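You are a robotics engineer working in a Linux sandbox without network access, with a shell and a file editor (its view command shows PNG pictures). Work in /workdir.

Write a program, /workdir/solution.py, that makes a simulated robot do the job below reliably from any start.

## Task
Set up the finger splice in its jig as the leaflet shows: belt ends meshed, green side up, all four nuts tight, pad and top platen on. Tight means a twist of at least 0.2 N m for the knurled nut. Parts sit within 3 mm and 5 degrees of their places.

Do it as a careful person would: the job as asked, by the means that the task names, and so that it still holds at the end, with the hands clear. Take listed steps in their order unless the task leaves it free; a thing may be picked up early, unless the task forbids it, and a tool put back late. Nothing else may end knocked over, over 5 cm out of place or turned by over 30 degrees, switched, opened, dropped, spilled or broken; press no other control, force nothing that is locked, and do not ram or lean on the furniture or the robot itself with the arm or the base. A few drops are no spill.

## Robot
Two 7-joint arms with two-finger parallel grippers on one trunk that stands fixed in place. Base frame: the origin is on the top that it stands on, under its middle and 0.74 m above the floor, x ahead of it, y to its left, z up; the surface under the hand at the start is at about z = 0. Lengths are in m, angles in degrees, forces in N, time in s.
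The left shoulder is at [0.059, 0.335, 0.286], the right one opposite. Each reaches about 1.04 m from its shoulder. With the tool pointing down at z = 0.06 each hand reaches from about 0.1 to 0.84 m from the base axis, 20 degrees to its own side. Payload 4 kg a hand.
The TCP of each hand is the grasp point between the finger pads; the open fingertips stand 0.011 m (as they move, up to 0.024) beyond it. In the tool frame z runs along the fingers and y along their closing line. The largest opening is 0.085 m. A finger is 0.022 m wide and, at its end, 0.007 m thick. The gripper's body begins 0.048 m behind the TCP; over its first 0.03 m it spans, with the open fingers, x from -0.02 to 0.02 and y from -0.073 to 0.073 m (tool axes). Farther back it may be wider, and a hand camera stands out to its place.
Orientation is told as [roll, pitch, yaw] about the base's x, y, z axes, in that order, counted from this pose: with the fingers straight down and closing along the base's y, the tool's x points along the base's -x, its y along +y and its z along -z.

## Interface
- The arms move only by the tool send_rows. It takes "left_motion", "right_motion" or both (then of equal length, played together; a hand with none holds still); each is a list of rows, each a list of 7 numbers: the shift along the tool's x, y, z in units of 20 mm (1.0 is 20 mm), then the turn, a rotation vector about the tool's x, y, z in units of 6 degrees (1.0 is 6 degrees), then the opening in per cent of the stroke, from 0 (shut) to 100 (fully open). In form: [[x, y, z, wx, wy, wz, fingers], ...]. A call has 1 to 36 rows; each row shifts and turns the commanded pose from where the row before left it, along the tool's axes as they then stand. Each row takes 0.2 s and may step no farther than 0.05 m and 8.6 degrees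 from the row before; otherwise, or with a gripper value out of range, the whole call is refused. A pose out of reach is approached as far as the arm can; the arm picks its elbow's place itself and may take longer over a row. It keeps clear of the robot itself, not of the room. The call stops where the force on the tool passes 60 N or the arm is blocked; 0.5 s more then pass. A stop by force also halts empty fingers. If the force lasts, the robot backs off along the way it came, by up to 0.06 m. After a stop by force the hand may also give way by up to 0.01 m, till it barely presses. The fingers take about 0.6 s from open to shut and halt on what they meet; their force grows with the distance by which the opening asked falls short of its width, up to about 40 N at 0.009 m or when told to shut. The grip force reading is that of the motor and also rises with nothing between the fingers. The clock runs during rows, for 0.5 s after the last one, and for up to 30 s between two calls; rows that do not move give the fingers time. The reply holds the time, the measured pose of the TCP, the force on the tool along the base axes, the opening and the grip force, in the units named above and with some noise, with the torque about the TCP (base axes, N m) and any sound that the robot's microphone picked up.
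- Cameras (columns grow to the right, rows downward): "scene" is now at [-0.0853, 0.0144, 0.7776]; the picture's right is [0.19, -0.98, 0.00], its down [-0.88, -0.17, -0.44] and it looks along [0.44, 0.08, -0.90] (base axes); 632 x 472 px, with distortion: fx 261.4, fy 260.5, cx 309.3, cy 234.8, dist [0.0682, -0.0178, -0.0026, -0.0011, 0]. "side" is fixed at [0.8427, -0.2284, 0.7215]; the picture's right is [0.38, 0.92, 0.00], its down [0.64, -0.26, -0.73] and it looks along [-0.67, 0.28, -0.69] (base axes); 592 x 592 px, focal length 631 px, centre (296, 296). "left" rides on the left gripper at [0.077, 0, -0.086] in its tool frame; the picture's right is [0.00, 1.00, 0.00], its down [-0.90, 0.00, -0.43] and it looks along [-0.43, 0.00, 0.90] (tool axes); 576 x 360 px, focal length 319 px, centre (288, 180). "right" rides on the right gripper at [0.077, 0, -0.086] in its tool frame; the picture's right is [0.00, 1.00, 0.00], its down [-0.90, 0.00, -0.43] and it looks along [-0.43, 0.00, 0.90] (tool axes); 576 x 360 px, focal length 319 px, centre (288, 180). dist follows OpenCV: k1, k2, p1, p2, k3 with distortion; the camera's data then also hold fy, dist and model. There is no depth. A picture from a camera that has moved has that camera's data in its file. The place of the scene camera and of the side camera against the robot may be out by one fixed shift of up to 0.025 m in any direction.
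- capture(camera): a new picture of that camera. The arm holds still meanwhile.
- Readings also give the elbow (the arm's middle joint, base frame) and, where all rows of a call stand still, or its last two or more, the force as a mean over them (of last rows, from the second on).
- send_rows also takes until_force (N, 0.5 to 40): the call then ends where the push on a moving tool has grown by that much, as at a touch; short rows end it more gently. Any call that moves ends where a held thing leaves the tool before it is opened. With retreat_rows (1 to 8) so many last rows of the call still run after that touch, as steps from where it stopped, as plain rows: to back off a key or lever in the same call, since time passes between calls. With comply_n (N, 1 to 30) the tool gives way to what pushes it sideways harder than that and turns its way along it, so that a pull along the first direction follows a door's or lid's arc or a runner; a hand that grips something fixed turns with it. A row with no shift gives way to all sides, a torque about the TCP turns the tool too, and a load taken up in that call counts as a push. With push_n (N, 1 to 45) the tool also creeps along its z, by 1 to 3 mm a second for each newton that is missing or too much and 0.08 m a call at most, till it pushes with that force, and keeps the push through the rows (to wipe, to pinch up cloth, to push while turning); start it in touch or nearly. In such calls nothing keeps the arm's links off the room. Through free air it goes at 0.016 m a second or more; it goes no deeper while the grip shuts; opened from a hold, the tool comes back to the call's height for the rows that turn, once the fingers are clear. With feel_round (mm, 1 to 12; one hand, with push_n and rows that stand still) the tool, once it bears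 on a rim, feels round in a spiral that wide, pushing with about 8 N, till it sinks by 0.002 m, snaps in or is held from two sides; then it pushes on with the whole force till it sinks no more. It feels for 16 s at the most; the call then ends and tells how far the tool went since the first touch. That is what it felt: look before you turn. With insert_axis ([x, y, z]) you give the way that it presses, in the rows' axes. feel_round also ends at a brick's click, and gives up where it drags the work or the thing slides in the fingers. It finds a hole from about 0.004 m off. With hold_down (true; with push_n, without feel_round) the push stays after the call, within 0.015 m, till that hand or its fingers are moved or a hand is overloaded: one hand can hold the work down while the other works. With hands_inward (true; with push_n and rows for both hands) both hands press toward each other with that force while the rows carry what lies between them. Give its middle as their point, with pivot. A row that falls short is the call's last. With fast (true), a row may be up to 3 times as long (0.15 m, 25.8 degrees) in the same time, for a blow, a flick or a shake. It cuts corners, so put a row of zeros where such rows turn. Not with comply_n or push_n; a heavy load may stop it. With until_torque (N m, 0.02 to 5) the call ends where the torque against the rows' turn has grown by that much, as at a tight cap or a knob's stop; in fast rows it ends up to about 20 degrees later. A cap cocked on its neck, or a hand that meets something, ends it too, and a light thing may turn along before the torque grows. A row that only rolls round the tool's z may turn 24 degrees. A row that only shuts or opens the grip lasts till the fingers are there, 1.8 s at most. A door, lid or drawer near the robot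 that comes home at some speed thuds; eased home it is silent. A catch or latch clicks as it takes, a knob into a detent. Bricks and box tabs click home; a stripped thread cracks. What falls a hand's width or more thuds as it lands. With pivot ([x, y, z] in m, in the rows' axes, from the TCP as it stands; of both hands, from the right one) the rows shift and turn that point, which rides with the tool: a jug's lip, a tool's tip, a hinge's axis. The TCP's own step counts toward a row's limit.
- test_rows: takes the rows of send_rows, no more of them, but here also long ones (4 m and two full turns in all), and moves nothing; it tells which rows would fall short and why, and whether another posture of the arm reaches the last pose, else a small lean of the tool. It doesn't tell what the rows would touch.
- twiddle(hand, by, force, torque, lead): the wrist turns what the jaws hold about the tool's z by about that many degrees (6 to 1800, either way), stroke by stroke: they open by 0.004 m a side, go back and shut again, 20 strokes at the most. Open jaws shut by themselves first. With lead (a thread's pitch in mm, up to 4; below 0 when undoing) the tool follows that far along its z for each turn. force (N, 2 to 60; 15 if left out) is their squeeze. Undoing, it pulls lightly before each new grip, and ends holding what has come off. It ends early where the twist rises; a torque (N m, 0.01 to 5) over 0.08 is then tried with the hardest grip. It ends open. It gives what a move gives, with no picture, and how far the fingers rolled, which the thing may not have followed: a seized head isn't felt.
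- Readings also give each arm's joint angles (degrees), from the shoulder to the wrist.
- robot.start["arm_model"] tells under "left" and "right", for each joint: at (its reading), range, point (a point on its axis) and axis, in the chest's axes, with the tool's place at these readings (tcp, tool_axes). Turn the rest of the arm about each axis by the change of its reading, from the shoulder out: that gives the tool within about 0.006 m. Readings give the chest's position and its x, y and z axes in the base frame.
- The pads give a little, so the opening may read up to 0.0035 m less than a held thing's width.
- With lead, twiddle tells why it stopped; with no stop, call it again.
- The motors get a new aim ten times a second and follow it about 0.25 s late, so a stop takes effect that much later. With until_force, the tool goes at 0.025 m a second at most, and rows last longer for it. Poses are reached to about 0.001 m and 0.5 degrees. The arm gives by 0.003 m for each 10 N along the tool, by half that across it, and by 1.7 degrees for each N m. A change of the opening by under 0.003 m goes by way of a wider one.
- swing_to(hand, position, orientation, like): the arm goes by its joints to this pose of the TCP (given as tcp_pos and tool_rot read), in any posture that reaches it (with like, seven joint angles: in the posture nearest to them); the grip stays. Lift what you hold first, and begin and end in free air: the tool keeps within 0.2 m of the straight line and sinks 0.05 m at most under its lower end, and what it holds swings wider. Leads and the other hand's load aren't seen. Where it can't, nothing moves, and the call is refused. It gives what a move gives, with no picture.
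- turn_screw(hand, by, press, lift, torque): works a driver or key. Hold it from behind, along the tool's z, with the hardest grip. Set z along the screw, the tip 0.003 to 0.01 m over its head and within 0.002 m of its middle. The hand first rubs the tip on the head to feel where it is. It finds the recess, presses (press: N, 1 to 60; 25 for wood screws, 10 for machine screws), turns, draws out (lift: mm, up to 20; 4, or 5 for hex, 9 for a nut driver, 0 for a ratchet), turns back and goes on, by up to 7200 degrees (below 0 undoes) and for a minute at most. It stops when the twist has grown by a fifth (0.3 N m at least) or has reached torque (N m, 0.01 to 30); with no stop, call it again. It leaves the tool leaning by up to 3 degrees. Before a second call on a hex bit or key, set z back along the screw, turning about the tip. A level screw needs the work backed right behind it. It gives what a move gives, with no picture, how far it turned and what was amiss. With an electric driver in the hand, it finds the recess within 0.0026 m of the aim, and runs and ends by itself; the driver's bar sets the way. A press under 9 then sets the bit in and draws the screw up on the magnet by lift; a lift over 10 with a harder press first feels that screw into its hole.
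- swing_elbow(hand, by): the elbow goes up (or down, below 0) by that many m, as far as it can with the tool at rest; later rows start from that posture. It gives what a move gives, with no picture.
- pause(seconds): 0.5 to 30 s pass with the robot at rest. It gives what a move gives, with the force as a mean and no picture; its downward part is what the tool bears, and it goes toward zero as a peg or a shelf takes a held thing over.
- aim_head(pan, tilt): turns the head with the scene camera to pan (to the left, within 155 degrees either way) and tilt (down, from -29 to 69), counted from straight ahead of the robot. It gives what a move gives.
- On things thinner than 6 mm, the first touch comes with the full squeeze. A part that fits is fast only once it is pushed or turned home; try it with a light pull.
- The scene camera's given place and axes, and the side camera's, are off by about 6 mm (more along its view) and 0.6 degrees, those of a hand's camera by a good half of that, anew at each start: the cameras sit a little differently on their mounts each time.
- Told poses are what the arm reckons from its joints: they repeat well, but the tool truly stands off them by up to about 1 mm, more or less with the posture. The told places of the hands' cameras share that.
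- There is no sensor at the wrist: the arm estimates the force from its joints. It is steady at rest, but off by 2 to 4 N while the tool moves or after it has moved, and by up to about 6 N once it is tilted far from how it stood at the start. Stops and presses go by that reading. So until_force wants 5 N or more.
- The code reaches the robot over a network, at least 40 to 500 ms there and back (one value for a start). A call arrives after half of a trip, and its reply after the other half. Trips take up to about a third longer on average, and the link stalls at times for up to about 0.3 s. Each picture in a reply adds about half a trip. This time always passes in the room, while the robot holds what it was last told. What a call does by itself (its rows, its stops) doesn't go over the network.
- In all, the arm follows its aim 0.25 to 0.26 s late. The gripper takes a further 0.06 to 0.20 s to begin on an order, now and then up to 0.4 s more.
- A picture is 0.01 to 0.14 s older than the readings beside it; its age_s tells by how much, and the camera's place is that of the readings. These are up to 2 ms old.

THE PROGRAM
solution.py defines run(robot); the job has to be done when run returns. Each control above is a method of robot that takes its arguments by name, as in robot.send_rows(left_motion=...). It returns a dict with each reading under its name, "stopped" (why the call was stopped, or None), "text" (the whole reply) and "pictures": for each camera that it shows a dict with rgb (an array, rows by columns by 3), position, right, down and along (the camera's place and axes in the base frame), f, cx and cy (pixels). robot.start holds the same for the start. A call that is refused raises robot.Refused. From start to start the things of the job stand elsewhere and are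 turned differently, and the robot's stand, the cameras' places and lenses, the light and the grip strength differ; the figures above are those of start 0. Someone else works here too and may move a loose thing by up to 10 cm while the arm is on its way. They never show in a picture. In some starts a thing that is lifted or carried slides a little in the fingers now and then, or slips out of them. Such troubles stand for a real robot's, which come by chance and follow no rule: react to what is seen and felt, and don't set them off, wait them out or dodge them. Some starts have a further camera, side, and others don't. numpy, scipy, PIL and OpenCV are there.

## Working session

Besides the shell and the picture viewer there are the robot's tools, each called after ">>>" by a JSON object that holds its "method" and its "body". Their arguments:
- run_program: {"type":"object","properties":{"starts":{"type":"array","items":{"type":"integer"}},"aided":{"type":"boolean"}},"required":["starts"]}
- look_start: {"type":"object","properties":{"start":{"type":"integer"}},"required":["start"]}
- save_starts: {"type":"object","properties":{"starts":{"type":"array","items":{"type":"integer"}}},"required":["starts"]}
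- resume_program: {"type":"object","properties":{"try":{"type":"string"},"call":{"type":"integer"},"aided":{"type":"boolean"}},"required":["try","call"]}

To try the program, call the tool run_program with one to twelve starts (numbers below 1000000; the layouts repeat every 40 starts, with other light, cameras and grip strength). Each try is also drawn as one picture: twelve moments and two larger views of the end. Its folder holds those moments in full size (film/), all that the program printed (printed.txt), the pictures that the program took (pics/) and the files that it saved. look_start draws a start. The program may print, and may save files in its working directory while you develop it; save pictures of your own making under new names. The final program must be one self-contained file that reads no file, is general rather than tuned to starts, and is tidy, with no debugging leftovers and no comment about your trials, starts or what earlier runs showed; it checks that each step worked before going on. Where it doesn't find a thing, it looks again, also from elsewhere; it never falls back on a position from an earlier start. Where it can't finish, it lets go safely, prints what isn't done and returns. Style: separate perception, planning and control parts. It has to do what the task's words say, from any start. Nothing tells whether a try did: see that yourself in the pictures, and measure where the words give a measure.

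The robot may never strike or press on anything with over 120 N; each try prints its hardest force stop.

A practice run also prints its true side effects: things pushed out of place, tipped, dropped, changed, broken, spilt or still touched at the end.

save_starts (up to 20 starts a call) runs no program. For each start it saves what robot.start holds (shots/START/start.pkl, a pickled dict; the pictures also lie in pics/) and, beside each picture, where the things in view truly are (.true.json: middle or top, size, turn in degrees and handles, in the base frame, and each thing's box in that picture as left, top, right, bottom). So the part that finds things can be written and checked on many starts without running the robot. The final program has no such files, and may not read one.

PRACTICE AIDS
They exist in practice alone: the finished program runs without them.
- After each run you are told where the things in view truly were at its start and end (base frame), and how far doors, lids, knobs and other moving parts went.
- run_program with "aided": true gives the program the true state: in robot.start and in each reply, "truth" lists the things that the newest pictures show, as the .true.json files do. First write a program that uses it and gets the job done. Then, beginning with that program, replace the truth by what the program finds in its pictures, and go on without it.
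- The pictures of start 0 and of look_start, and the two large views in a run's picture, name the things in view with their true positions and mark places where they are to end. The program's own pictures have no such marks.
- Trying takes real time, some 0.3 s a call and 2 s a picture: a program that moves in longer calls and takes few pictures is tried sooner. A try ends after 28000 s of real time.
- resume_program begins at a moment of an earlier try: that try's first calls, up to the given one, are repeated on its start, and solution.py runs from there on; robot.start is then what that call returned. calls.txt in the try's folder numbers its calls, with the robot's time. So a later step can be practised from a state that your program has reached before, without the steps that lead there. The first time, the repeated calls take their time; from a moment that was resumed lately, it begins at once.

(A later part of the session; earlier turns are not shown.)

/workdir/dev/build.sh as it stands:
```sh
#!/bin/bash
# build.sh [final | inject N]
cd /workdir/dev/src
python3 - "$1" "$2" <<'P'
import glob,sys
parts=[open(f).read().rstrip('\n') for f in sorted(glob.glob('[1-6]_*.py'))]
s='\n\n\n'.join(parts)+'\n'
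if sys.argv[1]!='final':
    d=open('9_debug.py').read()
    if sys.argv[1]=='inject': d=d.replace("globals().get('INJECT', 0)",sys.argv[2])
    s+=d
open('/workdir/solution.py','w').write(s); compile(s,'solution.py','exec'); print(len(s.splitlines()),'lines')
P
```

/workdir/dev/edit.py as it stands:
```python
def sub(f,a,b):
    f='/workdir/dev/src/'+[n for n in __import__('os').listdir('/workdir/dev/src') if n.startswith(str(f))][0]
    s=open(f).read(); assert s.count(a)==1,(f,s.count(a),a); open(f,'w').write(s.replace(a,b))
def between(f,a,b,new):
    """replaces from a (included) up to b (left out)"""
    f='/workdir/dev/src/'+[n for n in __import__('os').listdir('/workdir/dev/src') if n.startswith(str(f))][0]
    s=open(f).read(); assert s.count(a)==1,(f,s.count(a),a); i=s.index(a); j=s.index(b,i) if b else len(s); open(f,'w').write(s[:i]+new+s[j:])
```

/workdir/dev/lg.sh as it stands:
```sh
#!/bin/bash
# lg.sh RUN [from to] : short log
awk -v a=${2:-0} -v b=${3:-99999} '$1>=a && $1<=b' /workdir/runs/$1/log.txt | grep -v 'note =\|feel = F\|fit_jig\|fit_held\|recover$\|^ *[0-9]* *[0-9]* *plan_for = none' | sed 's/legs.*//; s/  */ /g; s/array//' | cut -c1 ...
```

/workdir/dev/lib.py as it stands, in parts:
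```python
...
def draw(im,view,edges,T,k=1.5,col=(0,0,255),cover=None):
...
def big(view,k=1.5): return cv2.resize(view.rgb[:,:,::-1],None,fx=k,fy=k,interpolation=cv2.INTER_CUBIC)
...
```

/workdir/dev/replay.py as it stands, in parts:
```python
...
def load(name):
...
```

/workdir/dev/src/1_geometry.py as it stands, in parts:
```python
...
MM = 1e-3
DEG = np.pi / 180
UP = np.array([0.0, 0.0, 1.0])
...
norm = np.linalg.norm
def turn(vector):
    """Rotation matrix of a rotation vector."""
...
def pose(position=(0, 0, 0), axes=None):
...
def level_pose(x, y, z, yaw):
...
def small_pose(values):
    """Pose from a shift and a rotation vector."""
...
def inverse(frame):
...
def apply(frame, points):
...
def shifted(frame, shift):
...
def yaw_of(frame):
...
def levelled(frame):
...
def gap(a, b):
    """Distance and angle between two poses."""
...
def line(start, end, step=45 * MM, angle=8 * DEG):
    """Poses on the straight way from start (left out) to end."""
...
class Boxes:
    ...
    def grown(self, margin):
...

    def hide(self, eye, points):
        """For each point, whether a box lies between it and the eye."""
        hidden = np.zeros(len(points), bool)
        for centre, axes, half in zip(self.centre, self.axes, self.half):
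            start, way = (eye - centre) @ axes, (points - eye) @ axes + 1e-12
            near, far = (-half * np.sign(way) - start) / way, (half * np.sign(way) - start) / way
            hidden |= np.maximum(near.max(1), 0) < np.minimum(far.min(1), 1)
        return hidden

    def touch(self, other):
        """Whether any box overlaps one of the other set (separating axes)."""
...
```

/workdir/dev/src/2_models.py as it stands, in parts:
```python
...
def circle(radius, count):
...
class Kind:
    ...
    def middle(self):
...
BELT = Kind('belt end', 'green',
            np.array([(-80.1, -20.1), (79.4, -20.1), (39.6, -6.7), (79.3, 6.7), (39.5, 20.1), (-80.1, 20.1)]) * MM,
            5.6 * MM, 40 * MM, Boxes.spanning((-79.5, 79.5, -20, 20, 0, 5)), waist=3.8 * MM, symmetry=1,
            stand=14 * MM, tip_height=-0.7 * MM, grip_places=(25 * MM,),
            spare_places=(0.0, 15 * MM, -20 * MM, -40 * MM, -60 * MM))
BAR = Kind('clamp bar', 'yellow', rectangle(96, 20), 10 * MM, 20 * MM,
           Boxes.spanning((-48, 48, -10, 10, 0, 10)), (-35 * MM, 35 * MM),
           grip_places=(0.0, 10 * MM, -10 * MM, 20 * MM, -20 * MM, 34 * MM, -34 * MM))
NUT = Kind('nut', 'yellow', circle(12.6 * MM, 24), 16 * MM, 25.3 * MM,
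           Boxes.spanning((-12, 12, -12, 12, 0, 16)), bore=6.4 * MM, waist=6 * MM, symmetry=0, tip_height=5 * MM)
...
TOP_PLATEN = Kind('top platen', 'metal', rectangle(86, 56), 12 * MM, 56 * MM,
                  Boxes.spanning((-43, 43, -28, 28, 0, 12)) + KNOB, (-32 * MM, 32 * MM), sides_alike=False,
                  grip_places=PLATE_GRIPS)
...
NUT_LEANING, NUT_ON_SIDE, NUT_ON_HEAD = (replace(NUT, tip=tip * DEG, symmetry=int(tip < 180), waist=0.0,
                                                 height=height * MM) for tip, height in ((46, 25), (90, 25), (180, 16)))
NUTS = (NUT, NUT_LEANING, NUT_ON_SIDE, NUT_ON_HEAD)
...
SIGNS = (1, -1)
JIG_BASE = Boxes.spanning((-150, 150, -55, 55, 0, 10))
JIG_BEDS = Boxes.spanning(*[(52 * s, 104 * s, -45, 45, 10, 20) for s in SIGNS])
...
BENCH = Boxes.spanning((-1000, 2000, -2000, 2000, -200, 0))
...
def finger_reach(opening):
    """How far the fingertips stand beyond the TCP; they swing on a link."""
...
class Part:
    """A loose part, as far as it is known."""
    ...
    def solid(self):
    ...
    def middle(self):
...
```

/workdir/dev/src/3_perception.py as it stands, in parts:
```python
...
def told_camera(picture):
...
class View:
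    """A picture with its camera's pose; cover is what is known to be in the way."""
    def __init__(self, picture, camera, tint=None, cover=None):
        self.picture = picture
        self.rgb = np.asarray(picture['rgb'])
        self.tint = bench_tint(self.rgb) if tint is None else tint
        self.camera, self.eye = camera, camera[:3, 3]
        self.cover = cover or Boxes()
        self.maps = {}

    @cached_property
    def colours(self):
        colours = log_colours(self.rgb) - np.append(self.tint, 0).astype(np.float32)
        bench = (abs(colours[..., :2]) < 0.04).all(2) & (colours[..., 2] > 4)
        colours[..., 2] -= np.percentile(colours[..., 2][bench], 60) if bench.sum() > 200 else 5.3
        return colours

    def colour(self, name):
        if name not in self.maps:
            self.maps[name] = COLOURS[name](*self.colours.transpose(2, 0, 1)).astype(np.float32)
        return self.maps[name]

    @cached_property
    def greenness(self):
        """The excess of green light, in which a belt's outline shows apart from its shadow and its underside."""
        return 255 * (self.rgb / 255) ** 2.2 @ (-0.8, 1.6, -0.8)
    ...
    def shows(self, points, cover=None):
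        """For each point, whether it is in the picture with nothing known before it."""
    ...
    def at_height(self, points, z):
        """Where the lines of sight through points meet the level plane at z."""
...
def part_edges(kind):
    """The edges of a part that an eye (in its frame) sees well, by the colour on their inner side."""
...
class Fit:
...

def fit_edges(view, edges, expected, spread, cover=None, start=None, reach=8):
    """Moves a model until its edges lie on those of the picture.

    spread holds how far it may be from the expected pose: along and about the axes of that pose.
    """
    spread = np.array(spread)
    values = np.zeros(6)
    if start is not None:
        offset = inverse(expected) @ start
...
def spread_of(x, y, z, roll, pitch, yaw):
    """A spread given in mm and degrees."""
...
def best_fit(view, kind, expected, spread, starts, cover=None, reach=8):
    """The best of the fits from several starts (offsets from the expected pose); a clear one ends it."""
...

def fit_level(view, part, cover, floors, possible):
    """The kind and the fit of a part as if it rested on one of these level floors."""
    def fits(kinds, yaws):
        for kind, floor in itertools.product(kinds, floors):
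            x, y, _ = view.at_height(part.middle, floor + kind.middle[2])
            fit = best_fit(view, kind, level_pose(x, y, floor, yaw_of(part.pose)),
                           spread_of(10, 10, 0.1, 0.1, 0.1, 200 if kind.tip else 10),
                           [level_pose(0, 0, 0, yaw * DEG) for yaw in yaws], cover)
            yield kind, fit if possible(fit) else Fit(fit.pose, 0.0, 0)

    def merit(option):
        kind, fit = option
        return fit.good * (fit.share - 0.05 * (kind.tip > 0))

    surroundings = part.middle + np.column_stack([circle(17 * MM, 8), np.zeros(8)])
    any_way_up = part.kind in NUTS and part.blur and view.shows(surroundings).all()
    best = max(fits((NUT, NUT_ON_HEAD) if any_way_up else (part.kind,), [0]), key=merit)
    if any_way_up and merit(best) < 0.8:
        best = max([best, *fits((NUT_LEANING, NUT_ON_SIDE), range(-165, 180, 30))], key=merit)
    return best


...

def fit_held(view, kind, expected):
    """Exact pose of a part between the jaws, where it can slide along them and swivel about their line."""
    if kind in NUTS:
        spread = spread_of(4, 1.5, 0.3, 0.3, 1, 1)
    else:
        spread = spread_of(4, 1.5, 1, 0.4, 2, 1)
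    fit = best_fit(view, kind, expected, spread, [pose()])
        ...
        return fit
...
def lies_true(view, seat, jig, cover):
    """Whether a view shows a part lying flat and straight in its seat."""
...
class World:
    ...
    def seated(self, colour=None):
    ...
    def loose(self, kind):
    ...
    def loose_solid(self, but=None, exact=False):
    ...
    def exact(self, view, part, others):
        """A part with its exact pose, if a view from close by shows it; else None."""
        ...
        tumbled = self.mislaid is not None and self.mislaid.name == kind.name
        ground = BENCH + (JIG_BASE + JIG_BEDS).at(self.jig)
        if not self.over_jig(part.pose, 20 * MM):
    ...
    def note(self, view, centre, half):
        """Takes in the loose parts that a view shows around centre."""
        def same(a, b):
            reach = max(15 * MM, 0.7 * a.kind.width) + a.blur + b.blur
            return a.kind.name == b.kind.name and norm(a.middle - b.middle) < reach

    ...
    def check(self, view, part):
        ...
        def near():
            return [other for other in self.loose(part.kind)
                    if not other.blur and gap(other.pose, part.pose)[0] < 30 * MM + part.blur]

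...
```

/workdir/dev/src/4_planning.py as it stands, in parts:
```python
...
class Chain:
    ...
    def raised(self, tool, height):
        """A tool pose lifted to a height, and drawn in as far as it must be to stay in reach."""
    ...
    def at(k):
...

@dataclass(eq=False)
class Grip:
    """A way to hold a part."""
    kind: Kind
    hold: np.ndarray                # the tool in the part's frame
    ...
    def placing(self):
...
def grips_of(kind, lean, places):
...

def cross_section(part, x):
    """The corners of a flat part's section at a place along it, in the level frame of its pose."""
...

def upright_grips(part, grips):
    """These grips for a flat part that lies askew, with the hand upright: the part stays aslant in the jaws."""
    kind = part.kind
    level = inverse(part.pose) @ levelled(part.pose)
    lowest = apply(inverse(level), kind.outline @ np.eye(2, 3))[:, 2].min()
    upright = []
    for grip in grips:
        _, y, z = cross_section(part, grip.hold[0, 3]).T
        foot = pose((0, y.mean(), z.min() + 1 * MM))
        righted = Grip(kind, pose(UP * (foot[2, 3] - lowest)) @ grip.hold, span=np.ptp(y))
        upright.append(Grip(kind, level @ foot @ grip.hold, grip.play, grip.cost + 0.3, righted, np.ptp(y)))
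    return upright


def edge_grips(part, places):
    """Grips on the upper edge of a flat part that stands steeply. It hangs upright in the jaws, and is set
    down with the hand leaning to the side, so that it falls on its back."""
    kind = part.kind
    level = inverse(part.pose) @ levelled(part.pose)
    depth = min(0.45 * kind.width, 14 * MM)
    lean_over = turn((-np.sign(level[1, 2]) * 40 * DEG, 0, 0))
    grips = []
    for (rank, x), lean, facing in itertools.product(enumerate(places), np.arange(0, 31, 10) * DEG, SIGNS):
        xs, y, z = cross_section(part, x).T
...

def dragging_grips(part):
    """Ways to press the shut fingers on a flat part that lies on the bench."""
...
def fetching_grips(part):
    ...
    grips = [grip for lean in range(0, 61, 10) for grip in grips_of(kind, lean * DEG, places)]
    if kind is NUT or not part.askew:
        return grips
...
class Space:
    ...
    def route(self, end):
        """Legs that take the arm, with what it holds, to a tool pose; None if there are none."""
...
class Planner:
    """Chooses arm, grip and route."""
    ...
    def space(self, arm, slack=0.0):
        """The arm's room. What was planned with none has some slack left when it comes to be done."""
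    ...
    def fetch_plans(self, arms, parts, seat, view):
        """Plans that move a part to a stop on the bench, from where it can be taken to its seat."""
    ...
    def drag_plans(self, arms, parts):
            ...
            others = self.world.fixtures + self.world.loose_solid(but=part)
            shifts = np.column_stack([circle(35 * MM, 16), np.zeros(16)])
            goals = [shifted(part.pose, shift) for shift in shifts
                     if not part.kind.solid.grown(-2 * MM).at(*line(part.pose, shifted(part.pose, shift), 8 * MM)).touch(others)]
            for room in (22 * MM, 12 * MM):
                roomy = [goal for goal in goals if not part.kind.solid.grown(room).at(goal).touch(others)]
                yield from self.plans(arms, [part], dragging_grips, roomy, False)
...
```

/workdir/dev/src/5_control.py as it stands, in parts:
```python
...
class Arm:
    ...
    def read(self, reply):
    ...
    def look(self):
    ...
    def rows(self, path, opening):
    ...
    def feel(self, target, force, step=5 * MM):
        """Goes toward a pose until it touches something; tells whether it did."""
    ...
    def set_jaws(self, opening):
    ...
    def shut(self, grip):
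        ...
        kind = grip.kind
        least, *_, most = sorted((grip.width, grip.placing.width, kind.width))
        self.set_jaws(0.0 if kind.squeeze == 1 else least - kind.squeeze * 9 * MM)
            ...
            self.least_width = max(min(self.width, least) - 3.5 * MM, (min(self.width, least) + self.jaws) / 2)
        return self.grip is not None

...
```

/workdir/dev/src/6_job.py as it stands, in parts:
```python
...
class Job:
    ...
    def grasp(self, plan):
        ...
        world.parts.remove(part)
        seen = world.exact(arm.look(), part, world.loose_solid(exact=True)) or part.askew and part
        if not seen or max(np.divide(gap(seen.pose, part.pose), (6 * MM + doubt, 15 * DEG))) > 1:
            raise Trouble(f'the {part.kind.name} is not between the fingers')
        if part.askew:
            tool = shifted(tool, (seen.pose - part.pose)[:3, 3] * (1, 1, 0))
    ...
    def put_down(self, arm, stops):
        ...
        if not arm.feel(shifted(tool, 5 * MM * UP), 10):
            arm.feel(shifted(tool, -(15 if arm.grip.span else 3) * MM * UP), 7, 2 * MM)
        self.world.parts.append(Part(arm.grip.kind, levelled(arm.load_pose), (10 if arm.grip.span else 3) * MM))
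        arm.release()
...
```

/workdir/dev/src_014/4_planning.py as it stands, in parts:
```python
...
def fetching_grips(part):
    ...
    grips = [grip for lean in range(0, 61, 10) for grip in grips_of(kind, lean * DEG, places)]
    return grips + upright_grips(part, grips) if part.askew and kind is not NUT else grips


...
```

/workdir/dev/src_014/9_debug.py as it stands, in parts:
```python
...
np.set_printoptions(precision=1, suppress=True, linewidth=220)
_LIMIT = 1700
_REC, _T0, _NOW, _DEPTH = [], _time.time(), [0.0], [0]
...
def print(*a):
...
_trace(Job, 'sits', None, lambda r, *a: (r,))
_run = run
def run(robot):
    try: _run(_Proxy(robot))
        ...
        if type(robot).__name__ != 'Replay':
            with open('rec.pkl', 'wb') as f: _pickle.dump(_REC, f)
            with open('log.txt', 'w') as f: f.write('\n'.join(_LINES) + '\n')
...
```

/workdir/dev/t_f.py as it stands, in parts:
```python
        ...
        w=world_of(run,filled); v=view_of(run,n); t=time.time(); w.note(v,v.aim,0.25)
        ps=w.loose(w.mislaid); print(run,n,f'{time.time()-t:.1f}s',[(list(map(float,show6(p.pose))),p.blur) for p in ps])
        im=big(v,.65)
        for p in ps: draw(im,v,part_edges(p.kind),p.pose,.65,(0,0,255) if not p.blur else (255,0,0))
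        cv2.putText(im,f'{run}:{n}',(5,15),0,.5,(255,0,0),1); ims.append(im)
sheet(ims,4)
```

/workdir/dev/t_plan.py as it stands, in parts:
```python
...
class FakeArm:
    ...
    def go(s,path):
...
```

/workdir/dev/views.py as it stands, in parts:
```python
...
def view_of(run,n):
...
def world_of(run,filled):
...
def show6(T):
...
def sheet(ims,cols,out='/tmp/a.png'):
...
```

```bash
cd /workdir/dev; ./lg.sh 018_start2 0 100 | head -40; echo; ./lg.sh 020_start12 | grep -v 'best_fit\|wind_back\|sits'; python3 - <<'E'
import replay
for r,a,b in (('018_start2',0,30),('020_start12',0,70)):
    rec=replay.load(r); print([(n,rec[n][1]['camera'][0]) for n in range(a,b) if rec[n][0]=='capture'])
E
```

```text
 0 223 RESUME 014_start2:119:1:3
 1 223 ** Trying again: RESUMED.
 4 229 best_fit = [0. 0. 0. 0. 0. 0.] 0.0 0
 4 229 sits = False
 5 229 exact = None
 8 239 exact = (([-13.8, -5.4, 20.8, 31.4, -95.9, -66.3]), 0)
 8 239 work_on ===== belt end real 274
 10 239 plan_for = left FETCH [354.3 148.5 40.8 31.4 -95.9 -66.3] lean 79 play 0.007 at [32. 29. -3.] 
 12 249 exact = (([ -5.9, 6.6, -5.5, -1.9, -1.4, -89.2]), 0)
 14 249 plan_for = left FETCH [377. 138.9 37.5 20.5 -44.4 -62.8] lean 49 play 0.007 at [26. 21. 21.] 
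 17 266 exact = None
 19 272 shut = False 0.0
 19 272 ** Trying again: the fingers did not hold the belt end.
 22 277 best_fit = [0. 0. 0. 0. 0. 0.] 0.0 0
 22 277 sits = False
 23 277 exact = (([ -4.2, 5.9, 12. , 20.6, -28.8, -62.2]), 0)
 26 286 exact = (([-14.2, -8.4, 26.9, 27.2, -96.6, -66.9]), 0)
 26 286 work_on ===== belt end real 340
 28 286 plan_for = left FETCH [353.7 146.3 46.9 27.2 -96.6 -66.9] lean 80 play 0.007 at [34. 28. -2.] 
 30 298 exact = None
 33 306 plan_for = left FETCH [372.9 140.7 20.6 -9. 29.7 -62.3] lean 0 play 0.007 at [ 0. 0. 22.] 
 35 310 exact = (([ -3.8, 13.5, 9. , 9.6, -1. , 117.7]), 0)
 35 310 exact = (([ 3. , 3.3, -2.8, 7.4, -1.6, 0.6]), 0)
 46 332 exact = (([-15.2, -2.5, 17. , 35.3, -93.4, 114.6]), 0)
 48 332 plan_for = left FETCH [352.1 153.7 37. 35.3 -93.4 114.6] lean 80 play 0.007 at [ 20. -30. -2.] 
 50 342 exact = (([ 9.1, -27.9, 0.5, -6.5, 32.1, -62.2]), 0)
 50 342 exact = None
 54 355 plan_for = right seat [268.7 320.9 14.5 -1.9 -1.4 -89.2] lean 0 play 0.007 at [25. 0. 22.] 
 58 366 plan_for = right seat [266.7 320.7 14. -0. 0. -89.9] lean 0 play 0.007 at [25. 0. 22.] 
 61 371 exact = (([ 0.4, 0.7, 0. , 0. , -0. , -0.1]), 0)
 63 375 shut = True 0.0399
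 76 394 lower = True [-0.1 0.1 0.6]
 79 397 best_fit = [ 0.3 -0.3 -0.2 -0. 0.1 -0.2] 0.97 117
 79 397 sits = True
 79 397 work_on ===== belt end real 483
 81 397 plan_for = right FETCH [376.9 133.3 20.5 -6.5 32.1 -62.2] lean 0 play 0.007 at [25. 0. 22.] 
 83 406 exact = (([ -1. , 4.1, 1.7, 31. , -10.6, -3.3]), 0)
 97 427 plan_for = left seat [554.9 548.5 14. 0. 0. -86. ] lean 0 play 0.007 at [25. 0. 22.] 

 0 711 RESUME 014_start12:434:7:9
 1 711 ** Trying again: RESUMED.
 3 714 work_on ===== nut real 681
 5 714 plan_for = left FETCH [478.6 284.9 0. 0. 0. 0. ] 180 lean 40 play 0.007 at [ 0. 13. 27.] 
 10 723 plan_for = left FETCH [478.9 284.8 0. -0. -0. -0. ] 180 lean 40 play 0.007 at [ 0. 13. 27.] 
 13 730 exact = None
 13 730 ** Trying again: the nut is not between the fingers.
 16 736 work_on ===== nut real 705
 19 738 plan_for = left FETCH [479.2 284.5 0. -0. -0. 0. ] 180 lean 30 play 0.007 at [-5. 9. 28.] 
 24 745 plan_for = left FETCH [479.3 284.7 0. -0. -0. 0. ] 180 lean 30 play 0.007 at [-5. 9. 28.] 
 27 751 exact = (([ 0.8, -1.1, 0. , -0. , 0. , 0. ]), 180)
 29 754 shut = True 0.0251
 39 775 feel = True [-0.4 -0.3 5.5]
 42 780 work_on ===== nut real 766
 45 783 plan_for = left FETCH [476.2 129.4 0. -0. 0. 0. ] 180 lean 40 play 0.007 at [ -7. -11. 27.] 
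 50 792 plan_for = left FETCH [475.4 129.9 0. 0. -0. 0. ] 180 lean 30 play 0.007 at [ -0. -11. 28.] 
 53 800 exact = None
 53 800 ** Trying again: the nut is not between the fingers.
 56 806 work_on ===== nut real 798
 58 806 plan_for = left FETCH [475.5 130.1 -0. 0. 0. 0. ] 180 lean 30 play 0.007 at [-5. -9. 28.] 
 63 813 plan_for = left FETCH [475.6 130. 0. 0. -0. 0. ] 180 lean 30 play 0.007 at [-5. -9. 28.] 
 66 819 exact = None
 66 819 ** Trying again: the nut is not between the fingers.
 69 825 work_on ===== nut real 821
 72 827 plan_for = left FETCH [475.9 130.1 0. 0. -0. 0. ] 180 lean 30 play 0.007 at [ 0. 11. 28.] 
 77 838 plan_for = left FETCH [476.4 129.4 0. -0. -0. 0. ] 180 lean 30 play 0.007 at [ 0. 11. 28.] 
 80 845 exact = (([ 0.1, -1. , 0. , 0. , 0. , 0. ]), 180)
 83 849 shut = True 0.0257
 92 869 feel = True [-0.1 -0.1 4.1]
 95 873 work_on ===== nut real 881
101 886 plan_for = right FETCH [140.2 90. 1.1 0. 0. 150. ] 90 lean 30 play 0.007 at [11. 0. 28.] 
103 894 exact = (([-23.9, 18.3, 7. , -0. , 0. , -0. ]), 180)
106 899 plan_for = right FETCH [141.8 90.8 0. -0. -0. 146.6] 90 lean 30 play 0.007 at [11. 0. 28.] 
109 906 exact = (([-1.3, -0.6, 0. , 0. , 0. , 1.1]), 90)
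111 909 shut = True 0.0251
121 926 feel = True [-0.6 0.5 7.3]
124 931 work_on ===== nut real 954
127 935 plan_for = right FETCH [363.4 -58.8 25. -0. 0. -0. ] 180 lean 30 play 0.007 at [ 5. -9. 28.] 
129 942 exact = None
134 950 plan_for = left seat [319.9 419.9 4.4 0. 0. 90.1] lean 0 play 0.007 at [ 0. 0. 29.] 
138 956 plan_for = left seat [320. 420.1 0. 0. -0. -0. ] lean 0 play 0.007 at [ 0. 0. 29.] 
141 961 exact = (([ 0. , 0.2, -0. , 0. , -0. , -0. ]), 0)
144 966 shut = True 0.0257
158 986 feel = True [-0.3 -0.5 3.3]
160 996 feel = True [ 0. 0. -6.]
160 996 start_nut = True [-0.7 -0.2 3.3]
162 998 work_on ===== nut real 1046
165 1000 plan_for = left FETCH [ 141.7 -31.7 0. 0. 0. -177.9] 90 lean 20 play 0.007 at [-6. 0. 28.] 
170 1006 plan_for = left FETCH [ 139.3 -29.9 0. -0. 0. -179.5] 90 lean 20 play 0.007 at [-6. 0. 28.] 
173 1012 exact = (([-0.9, 0.3, 0. , -0. , 0. , 0. ]), 90)
175 1015 shut = True 0.0248
186 1031 work_on ===== nut real 1091
188 1031 plan_for = left FETCH [ 139.8 29.2 -0.9 0. 0. -179.8] 90 lean 20 play 0.007 at [-6. 0. 28.] 
192 1034 plan_for = left FETCH [139.3 29. 0. 0. 0. 179.8] 90 lean 20 play 0.007 at [-6. 0. 28.] 
195 1041 exact = (([-0.5, -0.5, 0. , 0. , -0. , 0.7]), 90)
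199 1046 shut = True 0.0251
207 1059 feel = True [ 0.3 -0.1 3. ]
210 1063 work_on ===== nut real 1138
213 1064 > test_rows ["left hand would fall short: row 17 (row 17: the arm would meet the robot's body; short by 0.044 m and 14.0 degrees; a
214 1064 plan_for = left FETCH [ 200.6 -60.8 0. 0. 0. -119.8] 90 lean 10 play 0.007 at [ 5. 0. 28.] 
219 1070 plan_for = left FETCH [ 201.7 -62.5 0. 0. -0. -121.1] 90 lean 10 play 0.007 at [ 5. 0. 28.] 
222 1076 exact = (([-0.1, 0. , 0. , 0. , -0. , -1.6]), 90)
224 1080 shut = True 0.0257
235 1097 work_on ===== nut real 1179
238 1098 plan_for = left FETCH [ 199.7 -120.7 -0.3 0. 0. -59.9] 46 lean 10 play 0.007 at [ 7. 0. 29.] 
242 1102 plan_for = left FETCH [ 198.1 -121.7 0. 0. 0. -62.2] 46 lean 10 play 0.007 at [ 7. 0. 29.] 
245 1109 exact = (([ 0.5, -0.7, -0. , 0. , 0. , 12. ]), 46)
249 1115 shut = True 0.0267
260 1132 work_on ===== nut real 1224
262 1135 plan_for = left seat [ 169.3 -180.3 -1.1 0. 0. -90.2] lean 0 play 0.007 at [ 0. 0. 29.] 
265 1137 plan_for = left seat [ 169.8 -179.5 -0. -0. -0. 0. ] lean 0 play 0.007 at [ 0. 0. 29.] 
268 1143 exact = (([ 0.5, 0. , -0. , -0. , 0. , 0. ]), 0)
270 1146 shut = True 0.0251
282 1164 feel = True [ 0.3 -0.8 3.1]
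284 1174 feel = True [ 0. 0. -6.]
284 1174 start_nut = True [ 0.4 -0.4 3.4]
286 1177 ** DEV done
289 1187 ** The splice is set up.
289 1187 END real 1280 cpu 40
[(1, 's'), (4, 'l'), (5, 'l'), (8, 'l'), (9, 's'), (12, 'l'), (13, 's'), (17, 'l'), (22, 'l'), (23, 'l'), (26, 'l'), (27, 's')]
[(1, 's'), (3, 'l'), (4, 's'), (7, 'l'), (9, 's'), (13, 'l'), (16, 'l'), (18, 's'), (21, 'l'), (23, 's'), (27, 'l'), (32, 'l'), (36, 'l'), (44, 's'), (47, 'l'), (49, 's'), (53, 'l'), (56, 'l'), (57, 's'), (60, 'l'), (62, 's'), (66, 'l'), (69, 'l')]
```

```bash
cd /workdir/dev; cp ../runs/014_start2/ctx.pkl ../runs/018_start2/; cat > t_g.py <<'E'
from views import *
def test(run,filled,ns,ims,known=()):
    for n in ns:
        w=world_of(run,filled); v=view_of(run,n); t=time.time(); w.note(v,v.aim,0.25)
        ps=w.loose(w.mislaid); print(run,n,f'{time.time()-t:.1f}s',[(list(map(float,show6(p.pose))),p.blur) for p in ps])
        im=big(v,.85)
        for p in ps: draw(im,v,part_edges(p.kind),p.pose,.85,(0,0,255) if not p.blur else (255,0,0))
        cv2.putText(im,f'{run}:{n}',(5,15),0,.5,(255,0,0),1); ims.append(im)
E
python3 - <<'E'
from t_g import *
ims=[]; test('018_start2',1,(5,8,12,17,30,35),ims); sheet(ims,3)
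E
```

```text
018_start2 5 4.6s [([391.6, 109.4, 20.0, 0.0, 0.0, 0.0], 0.006)]
018_start2 8 4.7s [([354.3, 148.5, 40.8, 100.9, -13.6, -66.3], 0.0)]
018_start2 12 11.0s [([268.7, 320.9, 14.5, 1.4, -1.9, -89.2], 0.0), ([378.5, 136.6, 34.1, 48.4, 4.9, -62.5], 0.0)]
018_start2 17 5.8s [([371.8, 149.9, 35.5, -43.0, -8.2, 117.7], 0.0)]
018_start2 30 5.9s [([373.3, 140.2, 19.7, -30.2, 6.0, -62.3], 0.0)]
018_start2 35 5.1s [([361.6, 173.0, 29.0, -5.4, -8.0, 117.7], 0.0)]
```

View /tmp/a.png

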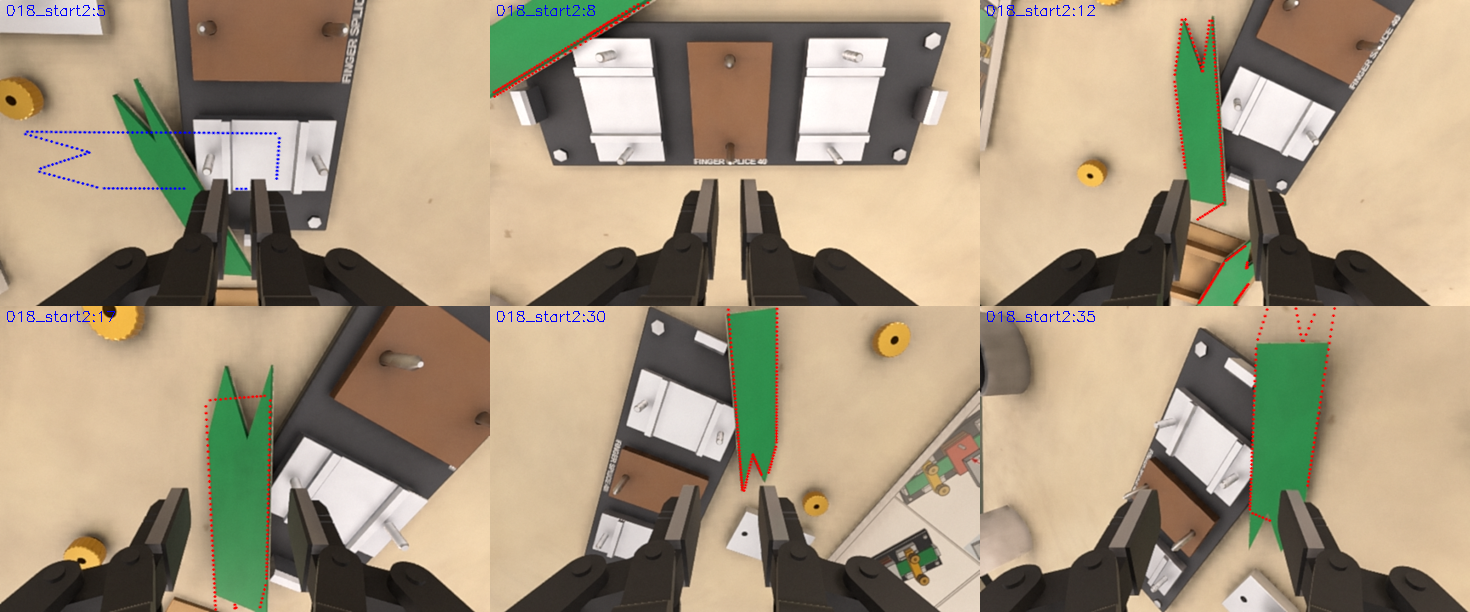

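```bash
cd /workdir/dev; python3 - <<'E'
from edit import *
sub(1,'''    def hide(self, eye, points):''','''    def contain(self, points):
        """Whether any of the points lies in a box."""
        return bool((abs((points - self.centre[:, None]) @ self.axes) < self.half[:, None]).all(2).any())

    def hide(self, eye, points):''')
between(3,'''def fit_level(''','''def fit_held(''','''def fit_level(view, part, cover, ground, floors):
    """The kind and the fit of a part as if it rested on one of these level floors."""
    def fits(kinds, yaws):
        for kind, floor in itertools.product(kinds, floors):
            x, y, _ = view.at_height(part.middle, floor + kind.middle[2])
            fit = best_fit(view, kind, level_pose(x, y, floor, yaw_of(part.pose)),
                           spread_of(10, 10, 0.1, 0.1, 0.1, 200 if kind.tip else 10),
                           [level_pose(0, 0, 0, yaw * DEG) for yaw in yaws], cover)
            yield kind, NO_FIT if ground.contain(apply(fit.pose, kind.rim)) else fit

    def merit(option):
        kind, fit = option
        return fit.good * (fit.share - 0.05 * (kind.tip > 0))

    surroundings = part.middle + np.column_stack([circle(17 * MM, 8), np.zeros(8)])
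    any_way_up = part.kind in NUTS and part.blur and view.shows(surroundings).all()
    best = max(fits((NUT, NUT_ON_HEAD) if any_way_up else (part.kind,), [0]), key=merit)
    if any_way_up and merit(best) < 0.8:
        best = max([best, *fits((NUT_LEANING, NUT_ON_SIDE), range(-165, 180, 30))], key=merit)
    return best


def fit_leaning(view, kind, starts, cover, ground, sure):
    """The best fit of a part that may lean in any way, from these poses.

    Unless they are sure ones, the picture has to show a good deal of the part, and more than its thin edge.
    """
    def telling(fit):
        eye = apply(inverse(fit.pose), view.eye) - kind.middle
        breadth = kind.width * abs(eye[2]) / norm(eye[1:]) + kind.height - kind.waist
        return fit.share > 0.75 and fit.count > 0.35 * len(kind.rim) and breadth > 8 * MM

    best = NO_FIT
    for start in starts:
        fit = best_fit(view, kind, start, spread_of(10, 10, 15, 20, 20, 10), [pose()], cover, 10)
        if fit.score > best.score and (sure or telling(fit)) and not ground.contain(apply(fit.pose, kind.rim)):
            best = fit
    return best


def fit_lying(view, part, cover, ground, floors=(), tumbled=False):
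    """A part at rest with its exact pose, or None: level on some floor if that fits, else as it leans.

    It cannot reach into the ground. Only a part that may have tumbled is tried in every tilt.
    """
    kind, fit = fit_level(view, part, cover, ground, {0.0, part.kind.stand, part.pose[2, 3], *floors})
    if part.askew or fit.share < 0.85 and (floors or kind not in NUTS):
        starts = [part.pose]
        if not part.askew:
            starts += [(fit.pose if fit.count else part.pose) @ small_pose(spread_of(0, 0, 5, *angles, 0))
                       for angles in ((0, 0), (18, 0), (-18, 0), (0, 12), (0, -12))]
        if tumbled and part.blur and kind not in NUTS:
            starts += [shifted(frame, (view.eye - part.middle) * nearer)
                       for frame in tumbled_poses(view, part, cover) for nearer in (-0.06, 0, 0.06, 0.12)]
        leaning = fit_leaning(view, kind, starts, cover, ground, not part.blur)
        if leaning.score > fit.score * (1 if part.askew else 1.3):
            fit = leaning
    return Part(kind, fit.pose) if fit.good else None


''')
sub(3,'''def fit_edges(view''','''NO_FIT = Fit(pose(), 0.0, 0)


def fit_edges(view''')
sub(3,"ground = BENCH + (JIG_BASE + JIG_BEDS).at(self.jig)","ground = (BENCH + (JIG_BASE + JIG_BEDS).at(self.jig)).grown(-3 * MM)")
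sub(2,'''    @cached_property
    def faces(self):''','''    @cached_property
    def rim(self):
        """Points all round the foot of the outline, about 3 mm apart."""
        return np.vstack([np.linspace(start, end, max(1, int(norm(end - start) / (3 * MM))), endpoint=False)
                          for start, end in zip(self.outline, np.roll(self.outline, -1, 0))]) @ np.eye(2, 3)

    @cached_property
    def faces(self):''')
sub(4,"lowest = apply(inverse(level), kind.outline @ np.eye(2, 3))[:, 2].min()","lowest = apply(inverse(level), kind.rim)[:, 2].min()")
sub(6,'''        seen = world.exact(arm.look(), part, world.loose_solid(exact=True)) or part.askew and part
''','''        seen = world.exact(arm.look(), part, world.loose_solid(exact=True))
        if not seen and (part.askew or part.kind.tip):
            seen = part             # it is seen at a flat angle from here, which often tells nothing
''')
E
python3 - < t_f.py; python3 - <<'E'
from t_g import *
ims=[]; test('018_start2',1,(5,8,12,17,30,35),ims); sheet(ims,3)
E
```

```text
014_start1 156 5.2s [([353.0, 2.2, 40.5, -39.4, -8.7, 169.1], 0.0)]
014_start1 159 5.0s [([341.3, 3.7, 41.7, -40.2, -9.1, 169.2], 0.0)]
014_start1 163 5.1s [([340.2, 5.7, 42.9, -38.9, -8.2, 169.2], 0.0)]
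014_start1 167 5.2s [([340.9, 5.4, 40.3, -37.5, -9.0, 169.3], 0.0)]
014_start1 176 4.8s [([342.5, 3.2, 43.1, -41.7, -9.3, 169.2], 0.0)]
014_start1 185 9.2s [([343.3, 4.5, 43.7, -41.0, -8.8, 169.2], 0.0)]
014_start2 123 4.6s [([375.7, 130.3, 18.8, -24.7, 10.3, -61.2], 0.0)]
014_start2 126 4.7s [([368.0, 154.7, 20.0, 0.0, 0.0, 0.0], 0.006)]
014_start2 154 4.9s [([302.5, 71.5, 37.2, 36.3, -1.7, -48.4], 0.0)]
014_start2 163 5.5s [([300.9, 71.9, 36.1, 38.5, -0.9, -48.4], 0.0)]
014_start2 169 0.1s []
014_start13 287 0.5s [([389.7, 47.0, 0.0, 0.0, 0.0, 84.3], 0.0)]
014_start13 290 0.7s [([390.4, 47.9, -0.0, -0.0, 0.0, 84.2], 0.0)]
014_start13 293 0.5s [([390.0, 46.6, -0.0, 0.0, -0.0, 84.3], 0.0)]
014_start21 291 3.1s [([272.8, -169.0, 13.1, -89.5, -0.7, 25.3], 0.0)]
014_start21 294 2.7s [([272.3, -170.7, 8.3, -91.0, 0.3, 25.4], 0.0)]
014_start25 628 2.2s [([280.2, -85.2, 20.0, 0.0, 0.0, 0.0], 0.006)]
014_start25 631 2.2s [([281.5, -87.7, 20.0, 0.0, 0.0, 0.0], 0.006)]
014_start25 634 2.7s [([270.7, -95.5, 27.3, -26.3, -21.4, 9.9], 0.0)]
018_start2 5 4.7s [([375.5, 129.8, 19.1, -24.9, 9.7, -61.5], 0.0)]
018_start2 8 4.8s [([373.7, 139.8, 45.9, 41.1, -25.8, -68.4], 0.0)]
018_start2 12 11.1s [([265.5, 327.0, 8.8, -1.6, -1.4, -89.6], 0.0), ([375.6, 138.3, 13.5, -28.0, 7.1, -62.5], 0.0)]
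018_start2 17 5.7s [([375.2, 138.5, 13.4, -27.6, 7.8, -62.3], 0.0)]
018_start2 30 5.9s [([375.7, 136.8, 12.5, -27.3, 6.7, -62.2], 0.0)]
018_start2 35 5.1s [([375.6, 136.9, 15.2, -29.0, 7.7, -62.3], 0.0)]
```

```bash
cd /workdir/dev; python3 - <<'E'
from edit import *
between(4,'''def cross_section(''','''def dragging_grips(''','''def upright_grips(part, grips):
    """These grips for a flat part that lies askew, with the hand upright: across its width or, if it stands
    steeply, on its upper edge. It is set down with the hand leaning to the side, so that it falls on its back."""
    kind = part.kind
    level = inverse(part.pose) @ levelled(part.pose)
    roll = np.arctan2(*part.pose[2, 1:3])
    lean_over = turn((-np.clip(roll, -40 * DEG, 40 * DEG), 0, 0))
    lowest = apply(inverse(level), kind.rim)[:, 2].min()
    upright = []
    for grip in grips:
        corners = [(grip.hold[0, 3], s * kind.width / 2, z) for s in SIGNS for z in (0, kind.height)]
        _, y, z = apply(inverse(level), corners).T
        across = [(z.min() + 1 * MM, np.ptp(y))] * int(abs(roll) < 45 * DEG)
        on_edge = [(z.max() - kind.tip_height - min(0.45 * kind.width, 14 * MM), kind.height)] * int(abs(roll) > 35 * DEG)
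        for height, span in across + on_edge:
            clearance = height - lowest + (span / 2 + 12 * MM) * abs(lean_over[2, 1])
            righted = Grip(kind, pose(clearance * UP, lean_over) @ grip.hold, span=span)
            upright.append(Grip(kind, level @ pose((0, y.mean(), height)) @ grip.hold, grip.play, grip.cost + 0.3,
                                righted, np.ptp(y)))
    return upright


''')
between(4,'''    if kind is NUT or not part.askew:''','''

@dataclass(eq=False)
class Plan''','''    return grips + upright_grips(part, grips) if part.askew and kind is not NUT else grips
''')
between(5,'''        least, *_, most''','''        return self.grip is not None''','''        self.set_jaws(0.0 if kind.squeeze == 1 else grip.placing.width - kind.squeeze * 9 * MM)
        least = kind.height if grip.span else kind.width
        if least - 4 * MM < self.width < max(grip.width, kind.width) + 2 * MM:
            self.grip = grip
            self.least_width = max(min(self.width, least) - 3.5 * MM, (min(self.width, least) + self.jaws) / 2)
''')
sub(6,'''            arm.feel(shifted(tool, -(15 if arm.grip.span else 3) * MM * UP), 7, 2 * MM)
''','''            tips = apply(arm.tool, finger_reach(arm.width) * UP)
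            arm.feel(shifted(arm.tool, -(tips[2] + 2 * MM) * UP), 7, 2 * MM)
''')
sub(3,"norm(a.middle - b.middle) < reach","norm((a.middle - b.middle)[:2]) < reach")
sub(3,"if not other.blur and gap(other.pose, part.pose)[0] < 30 * MM + part.blur]","if not other.blur and norm((other.middle - part.middle)[:2]) < 30 * MM + part.blur]")
E
cat > t_h.py <<'E'
from views import *
import t_plan
def plan(run,layout,filled,parts,n=3):
    st=pickle.load(open(f'/workdir/shots/{layout}/start.pkl','rb')); w=world_of(run,filled)
    arms=[t_plan.FakeArm(st,h) for h in('left','right')]; P=Planner(w,arms); w.clutter=lambda *a:0.
    for a in arms: a.go(line(a.tool,a.chain.raised(a.tool,.37))); a.go(sum(P.space(a).route(a.chain.parked),[])); a.parked=True
    view=View(st['pictures']['scene'],told_camera(st['pictures']['scene']))
    for kind,v in parts:
        part=Part(kind,pose(np.array(v[:3])*MM,Rotation.from_euler('xyz',v[3:],degrees=True).as_matrix())); w.parts=[part]
        t=time.time(); ps=list(itertools.islice(P.fetch_plans(arms,[part],w.seats[filled],view),n)); print(kind.name,v,f'{time.time()-t:.1f}s')
        for p in ps:
            tool=part.pose@p.grip.hold; end=p.goal@p.grip.placing.hold
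            print('  ',p.arm.side,'x',round(p.grip.hold[0,3]*1e3),'tips',apply(tool,finger_reach(p.grip.width)*UP)*1000,'dir',tool[:3,2],'span',p.grip.span and round(p.grip.span*1e3),p.grip.play,'end',apply(end,finger_reach(p.grip.placing.width)*UP)[2].round(3),end[:3,2])
E
python3 - <<'E'
from t_h import *
plan('014_start2',2,1,[(BELT,(375.6,137,13.5,-28,7.3,-62.3)),(BELT,(301,72,36,38,-1,-48.4)),(BELT,(301,72,44,90,-1,-48.4))])
plan('014_start21',21,4,[(BAR,(272.3,-170.7,10,-90,0,25.4))])
plan('014_start25',25,10,[(TOP_PLATEN,(270.7,-95.5,27.3,-26.3,-21.4,9.9))])
E
```

```text
belt end (375.6, 137, 13.5, -28, 7.3, -62.3) 1.0s
   left x 0 tips [375.27 136.92  12.89] dir [-0.47 -0.12 -0.88] span None 0.007 end -0.001 [ 0.  0. -1.]
   left x 0 tips [375.27 136.92  12.89] dir [-0.47 -0.12 -0.88] span None 0.007 end -0.001 [ 0.  0. -1.]
   right x 0 tips [375.27 136.92  12.89] dir [-0.47 -0.12 -0.88] span None 0.007 end -0.001 [ 0.  0. -1.]
belt end (301, 72, 36, 38, -1, -48.4) 1.5s
   left x 25 tips [316.31  52.16  38.53] dir [ 0. -0. -1.] span 35 0.007 end 0.025 [-0.53 -0.31 -0.79]
   right x 25 tips [316.31  52.16  38.53] dir [ 0. -0. -1.] span 35 0.007 end 0.025 [-0.53 -0.31 -0.79]
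   right x 25 tips [316.31  52.16  38.53] dir [ 0. -0. -1.] span 35 0.007 end 0.025 [-0.53 -0.31 -0.79]
belt end (301, 72, 44, 90, -1, -48.4) 1.2s
   left x 26 tips [315.5   51.45  48.44] dir [ 0. -0. -1.] span 6 0.007 end 0.036 [-0.56 -0.32 -0.77]
   right x 26 tips [315.5   51.45  48.44] dir [ 0. -0. -1.] span 6 0.007 end 0.036 [-0.64  0.   -0.77]
   right x 26 tips [315.5   51.45  48.44] dir [ 0. -0. -1.] span 6 0.007 end 0.036 [ 0.64 -0.   -0.77]
clamp bar (272.3, -170.7, 10, -90, 0, 25.4) 1.0s
   right x 0 tips [ 270.16 -166.18   10.77] dir [ 0. -0. -1.] span 10 0.007 end 0.021 [-0.56  0.32 -0.77]
   left x 0 tips [ 270.16 -166.18   10.77] dir [ 0. -0. -1.] span 10 0.007 end 0.021 [-0.    0.64 -0.77]
   right x 10 tips [ 279.19 -161.89   10.77] dir [ 0. -0. -1.] span 10 0.007 end 0.021 [-0.56  0.32 -0.77]
top platen (270.7, -95.5, 27.3, -26.3, -21.4, 9.9) 1.0s
   right x -12 tips [258.9  -96.66  24.59] dir [ 0.4  -0.38 -0.83] span None 0.007 end 0.002 [ 0.  0. -1.]
   right x -12 tips [258.9  -96.66  24.59] dir [ 0.4  -0.38 -0.83] span None 0.007 end 0.002 [ 0.  0. -1.]
   left x -12 tips [258.9  -96.66  24.59] dir [ 0.4  -0.38 -0.83] span None 0.007 end 0.002 [ 0.  0. -1.]
```

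```bash
cd /workdir/dev; cat > lint.py <<'E'
import glob,re,ast
text=''
for f in sorted(glob.glob('/workdir/dev/src/[1-6]*.py')):
    s=open(f).read(); text+=s+'\n'
    for n,l in enumerate(s.split('\n'),1):
        if len(l)>120: print(f[-13:],n,len(l),l.strip())
tree=ast.parse(text); names=set()
for node in ast.walk(tree):
    if isinstance(node,(ast.FunctionDef,ast.ClassDef)): names.add(node.name)
    elif isinstance(node,ast.Name) and isinstance(node.ctx,ast.Store): names.add(node.id)
    elif isinstance(node,ast.Attribute) and isinstance(node.ctx,ast.Store): names.add(node.attr)
    elif isinstance(node,ast.alias): names.add(node.asname or node.name)
    elif isinstance(node,ast.arg): names.add(node.arg)
print('once:',[n for n in names if len(re.findall(r'\b'+n+r'\b',text))<2])
E
python3 - < lint.py
```

```text
4_planning.py 202 122 on_edge = [(z.max() - kind.tip_height - min(0.45 * kind.width, 14 * MM), kind.height)] * int(abs(roll) > 35 * DEG)
4_planning.py 402 129 if not part.kind.solid.grown(-2 * MM).at(*line(part.pose, shifted(part.pose, shift), 8 * MM)).touch(others)]
4_planning.py 415 123 served = [(space, grip) for space in map(self.space, self.arms) for grip in grips_of(kind, 0, kind.grip_places)[:2]
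/5_control.py 63 122 return 'fall short' not in self.robot.test_rows(**{f'{self.side}_motion': self.rows(sparse, opening)})['text']
/src/6_job.py 353 121 return lies_true(view, seat, jig, world.seated().grown(-0.5 * MM) + world.seated(seat.kind.colour).grown(2 * MM))
once: ['run', '__add__']
```

```bash
cd /workdir/dev; python3 - <<'E'
from edit import *
between(4,'''        across = [(z.min()''','''            clearance =''','''        across = z.min() + 1 * MM, np.ptp(y)
        on_edge = z.max() - kind.tip_height - min(0.45 * kind.width, 14 * MM), kind.height
        for height, span in [across] * int(abs(roll) < 45 * DEG) + [on_edge] * int(abs(roll) > 35 * DEG):
''')
between(4,'''            shifts = np.column_stack([circle(35''','''            for room in''','''            solid = part.kind.solid
            goals = [shifted(part.pose, (x, y, 0)) for x, y in circle(35 * MM, 16)]
            goals = [goal for goal in goals
                     if not solid.grown(-2 * MM).at(*line(part.pose, goal, 8 * MM)).touch(others)]
''')
sub(4,"if not part.kind.solid.grown(room).at(goal)","if not solid.grown(room).at(goal)")
sub(4,'''        served = [(space, grip) for space in map(self.space, self.arms) for grip in grips_of(kind, 0, kind.grip_places)[:2]
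''','''        upright = grips_of(kind, 0, kind.grip_places)[:2]
        served = [(space, grip) for space in map(self.space, self.arms) for grip in upright
''')
sub(5,'''            return 'fall short' not in self.robot.test_rows(**{f'{self.side}_motion': self.rows(sparse, opening)})['text']
        except self.robot.Refused:
            return False
''','''            reply = self.robot.test_rows(**{f'{self.side}_motion': self.rows(sparse, opening)})
        except self.robot.Refused:
            return False
        return 'fall short' not in reply['text']
''')
sub(6,'''        return lies_true(view, seat, jig, world.seated().grown(-0.5 * MM) + world.seated(seat.kind.colour).grown(2 * MM))
''','''        cover = world.seated().grown(-0.5 * MM) + world.seated(seat.kind.colour).grown(2 * MM)
        return lies_true(view, seat, jig, cover)
''')
sub(9,"            with open('rec.pkl', 'wb')","            if _CTX:\n                with open('ctx.pkl', 'wb') as f: _pickle.dump(_CTX, f)\n            with open('rec.pkl', 'wb')")
sub(9,"_run = run\n","_CTX = {}\n_trace(Job, 'get_bearings', None, lambda r, j: _CTX.update(mount={a.side: a.mount for a in j.arms}, tint={a.side: a.tint for a in j.arms}, jig=j.world.jig, leaflet=j.world.leaflet, shift=j.scene_shift))\n_run = run\n")
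sub(9,"_LIMIT = 1700","_LIMIT = 2000")
E
python3 - < lint.py; ./build.sh inject 2
```

```text
once: ['run', '__add__']
2311 lines
```

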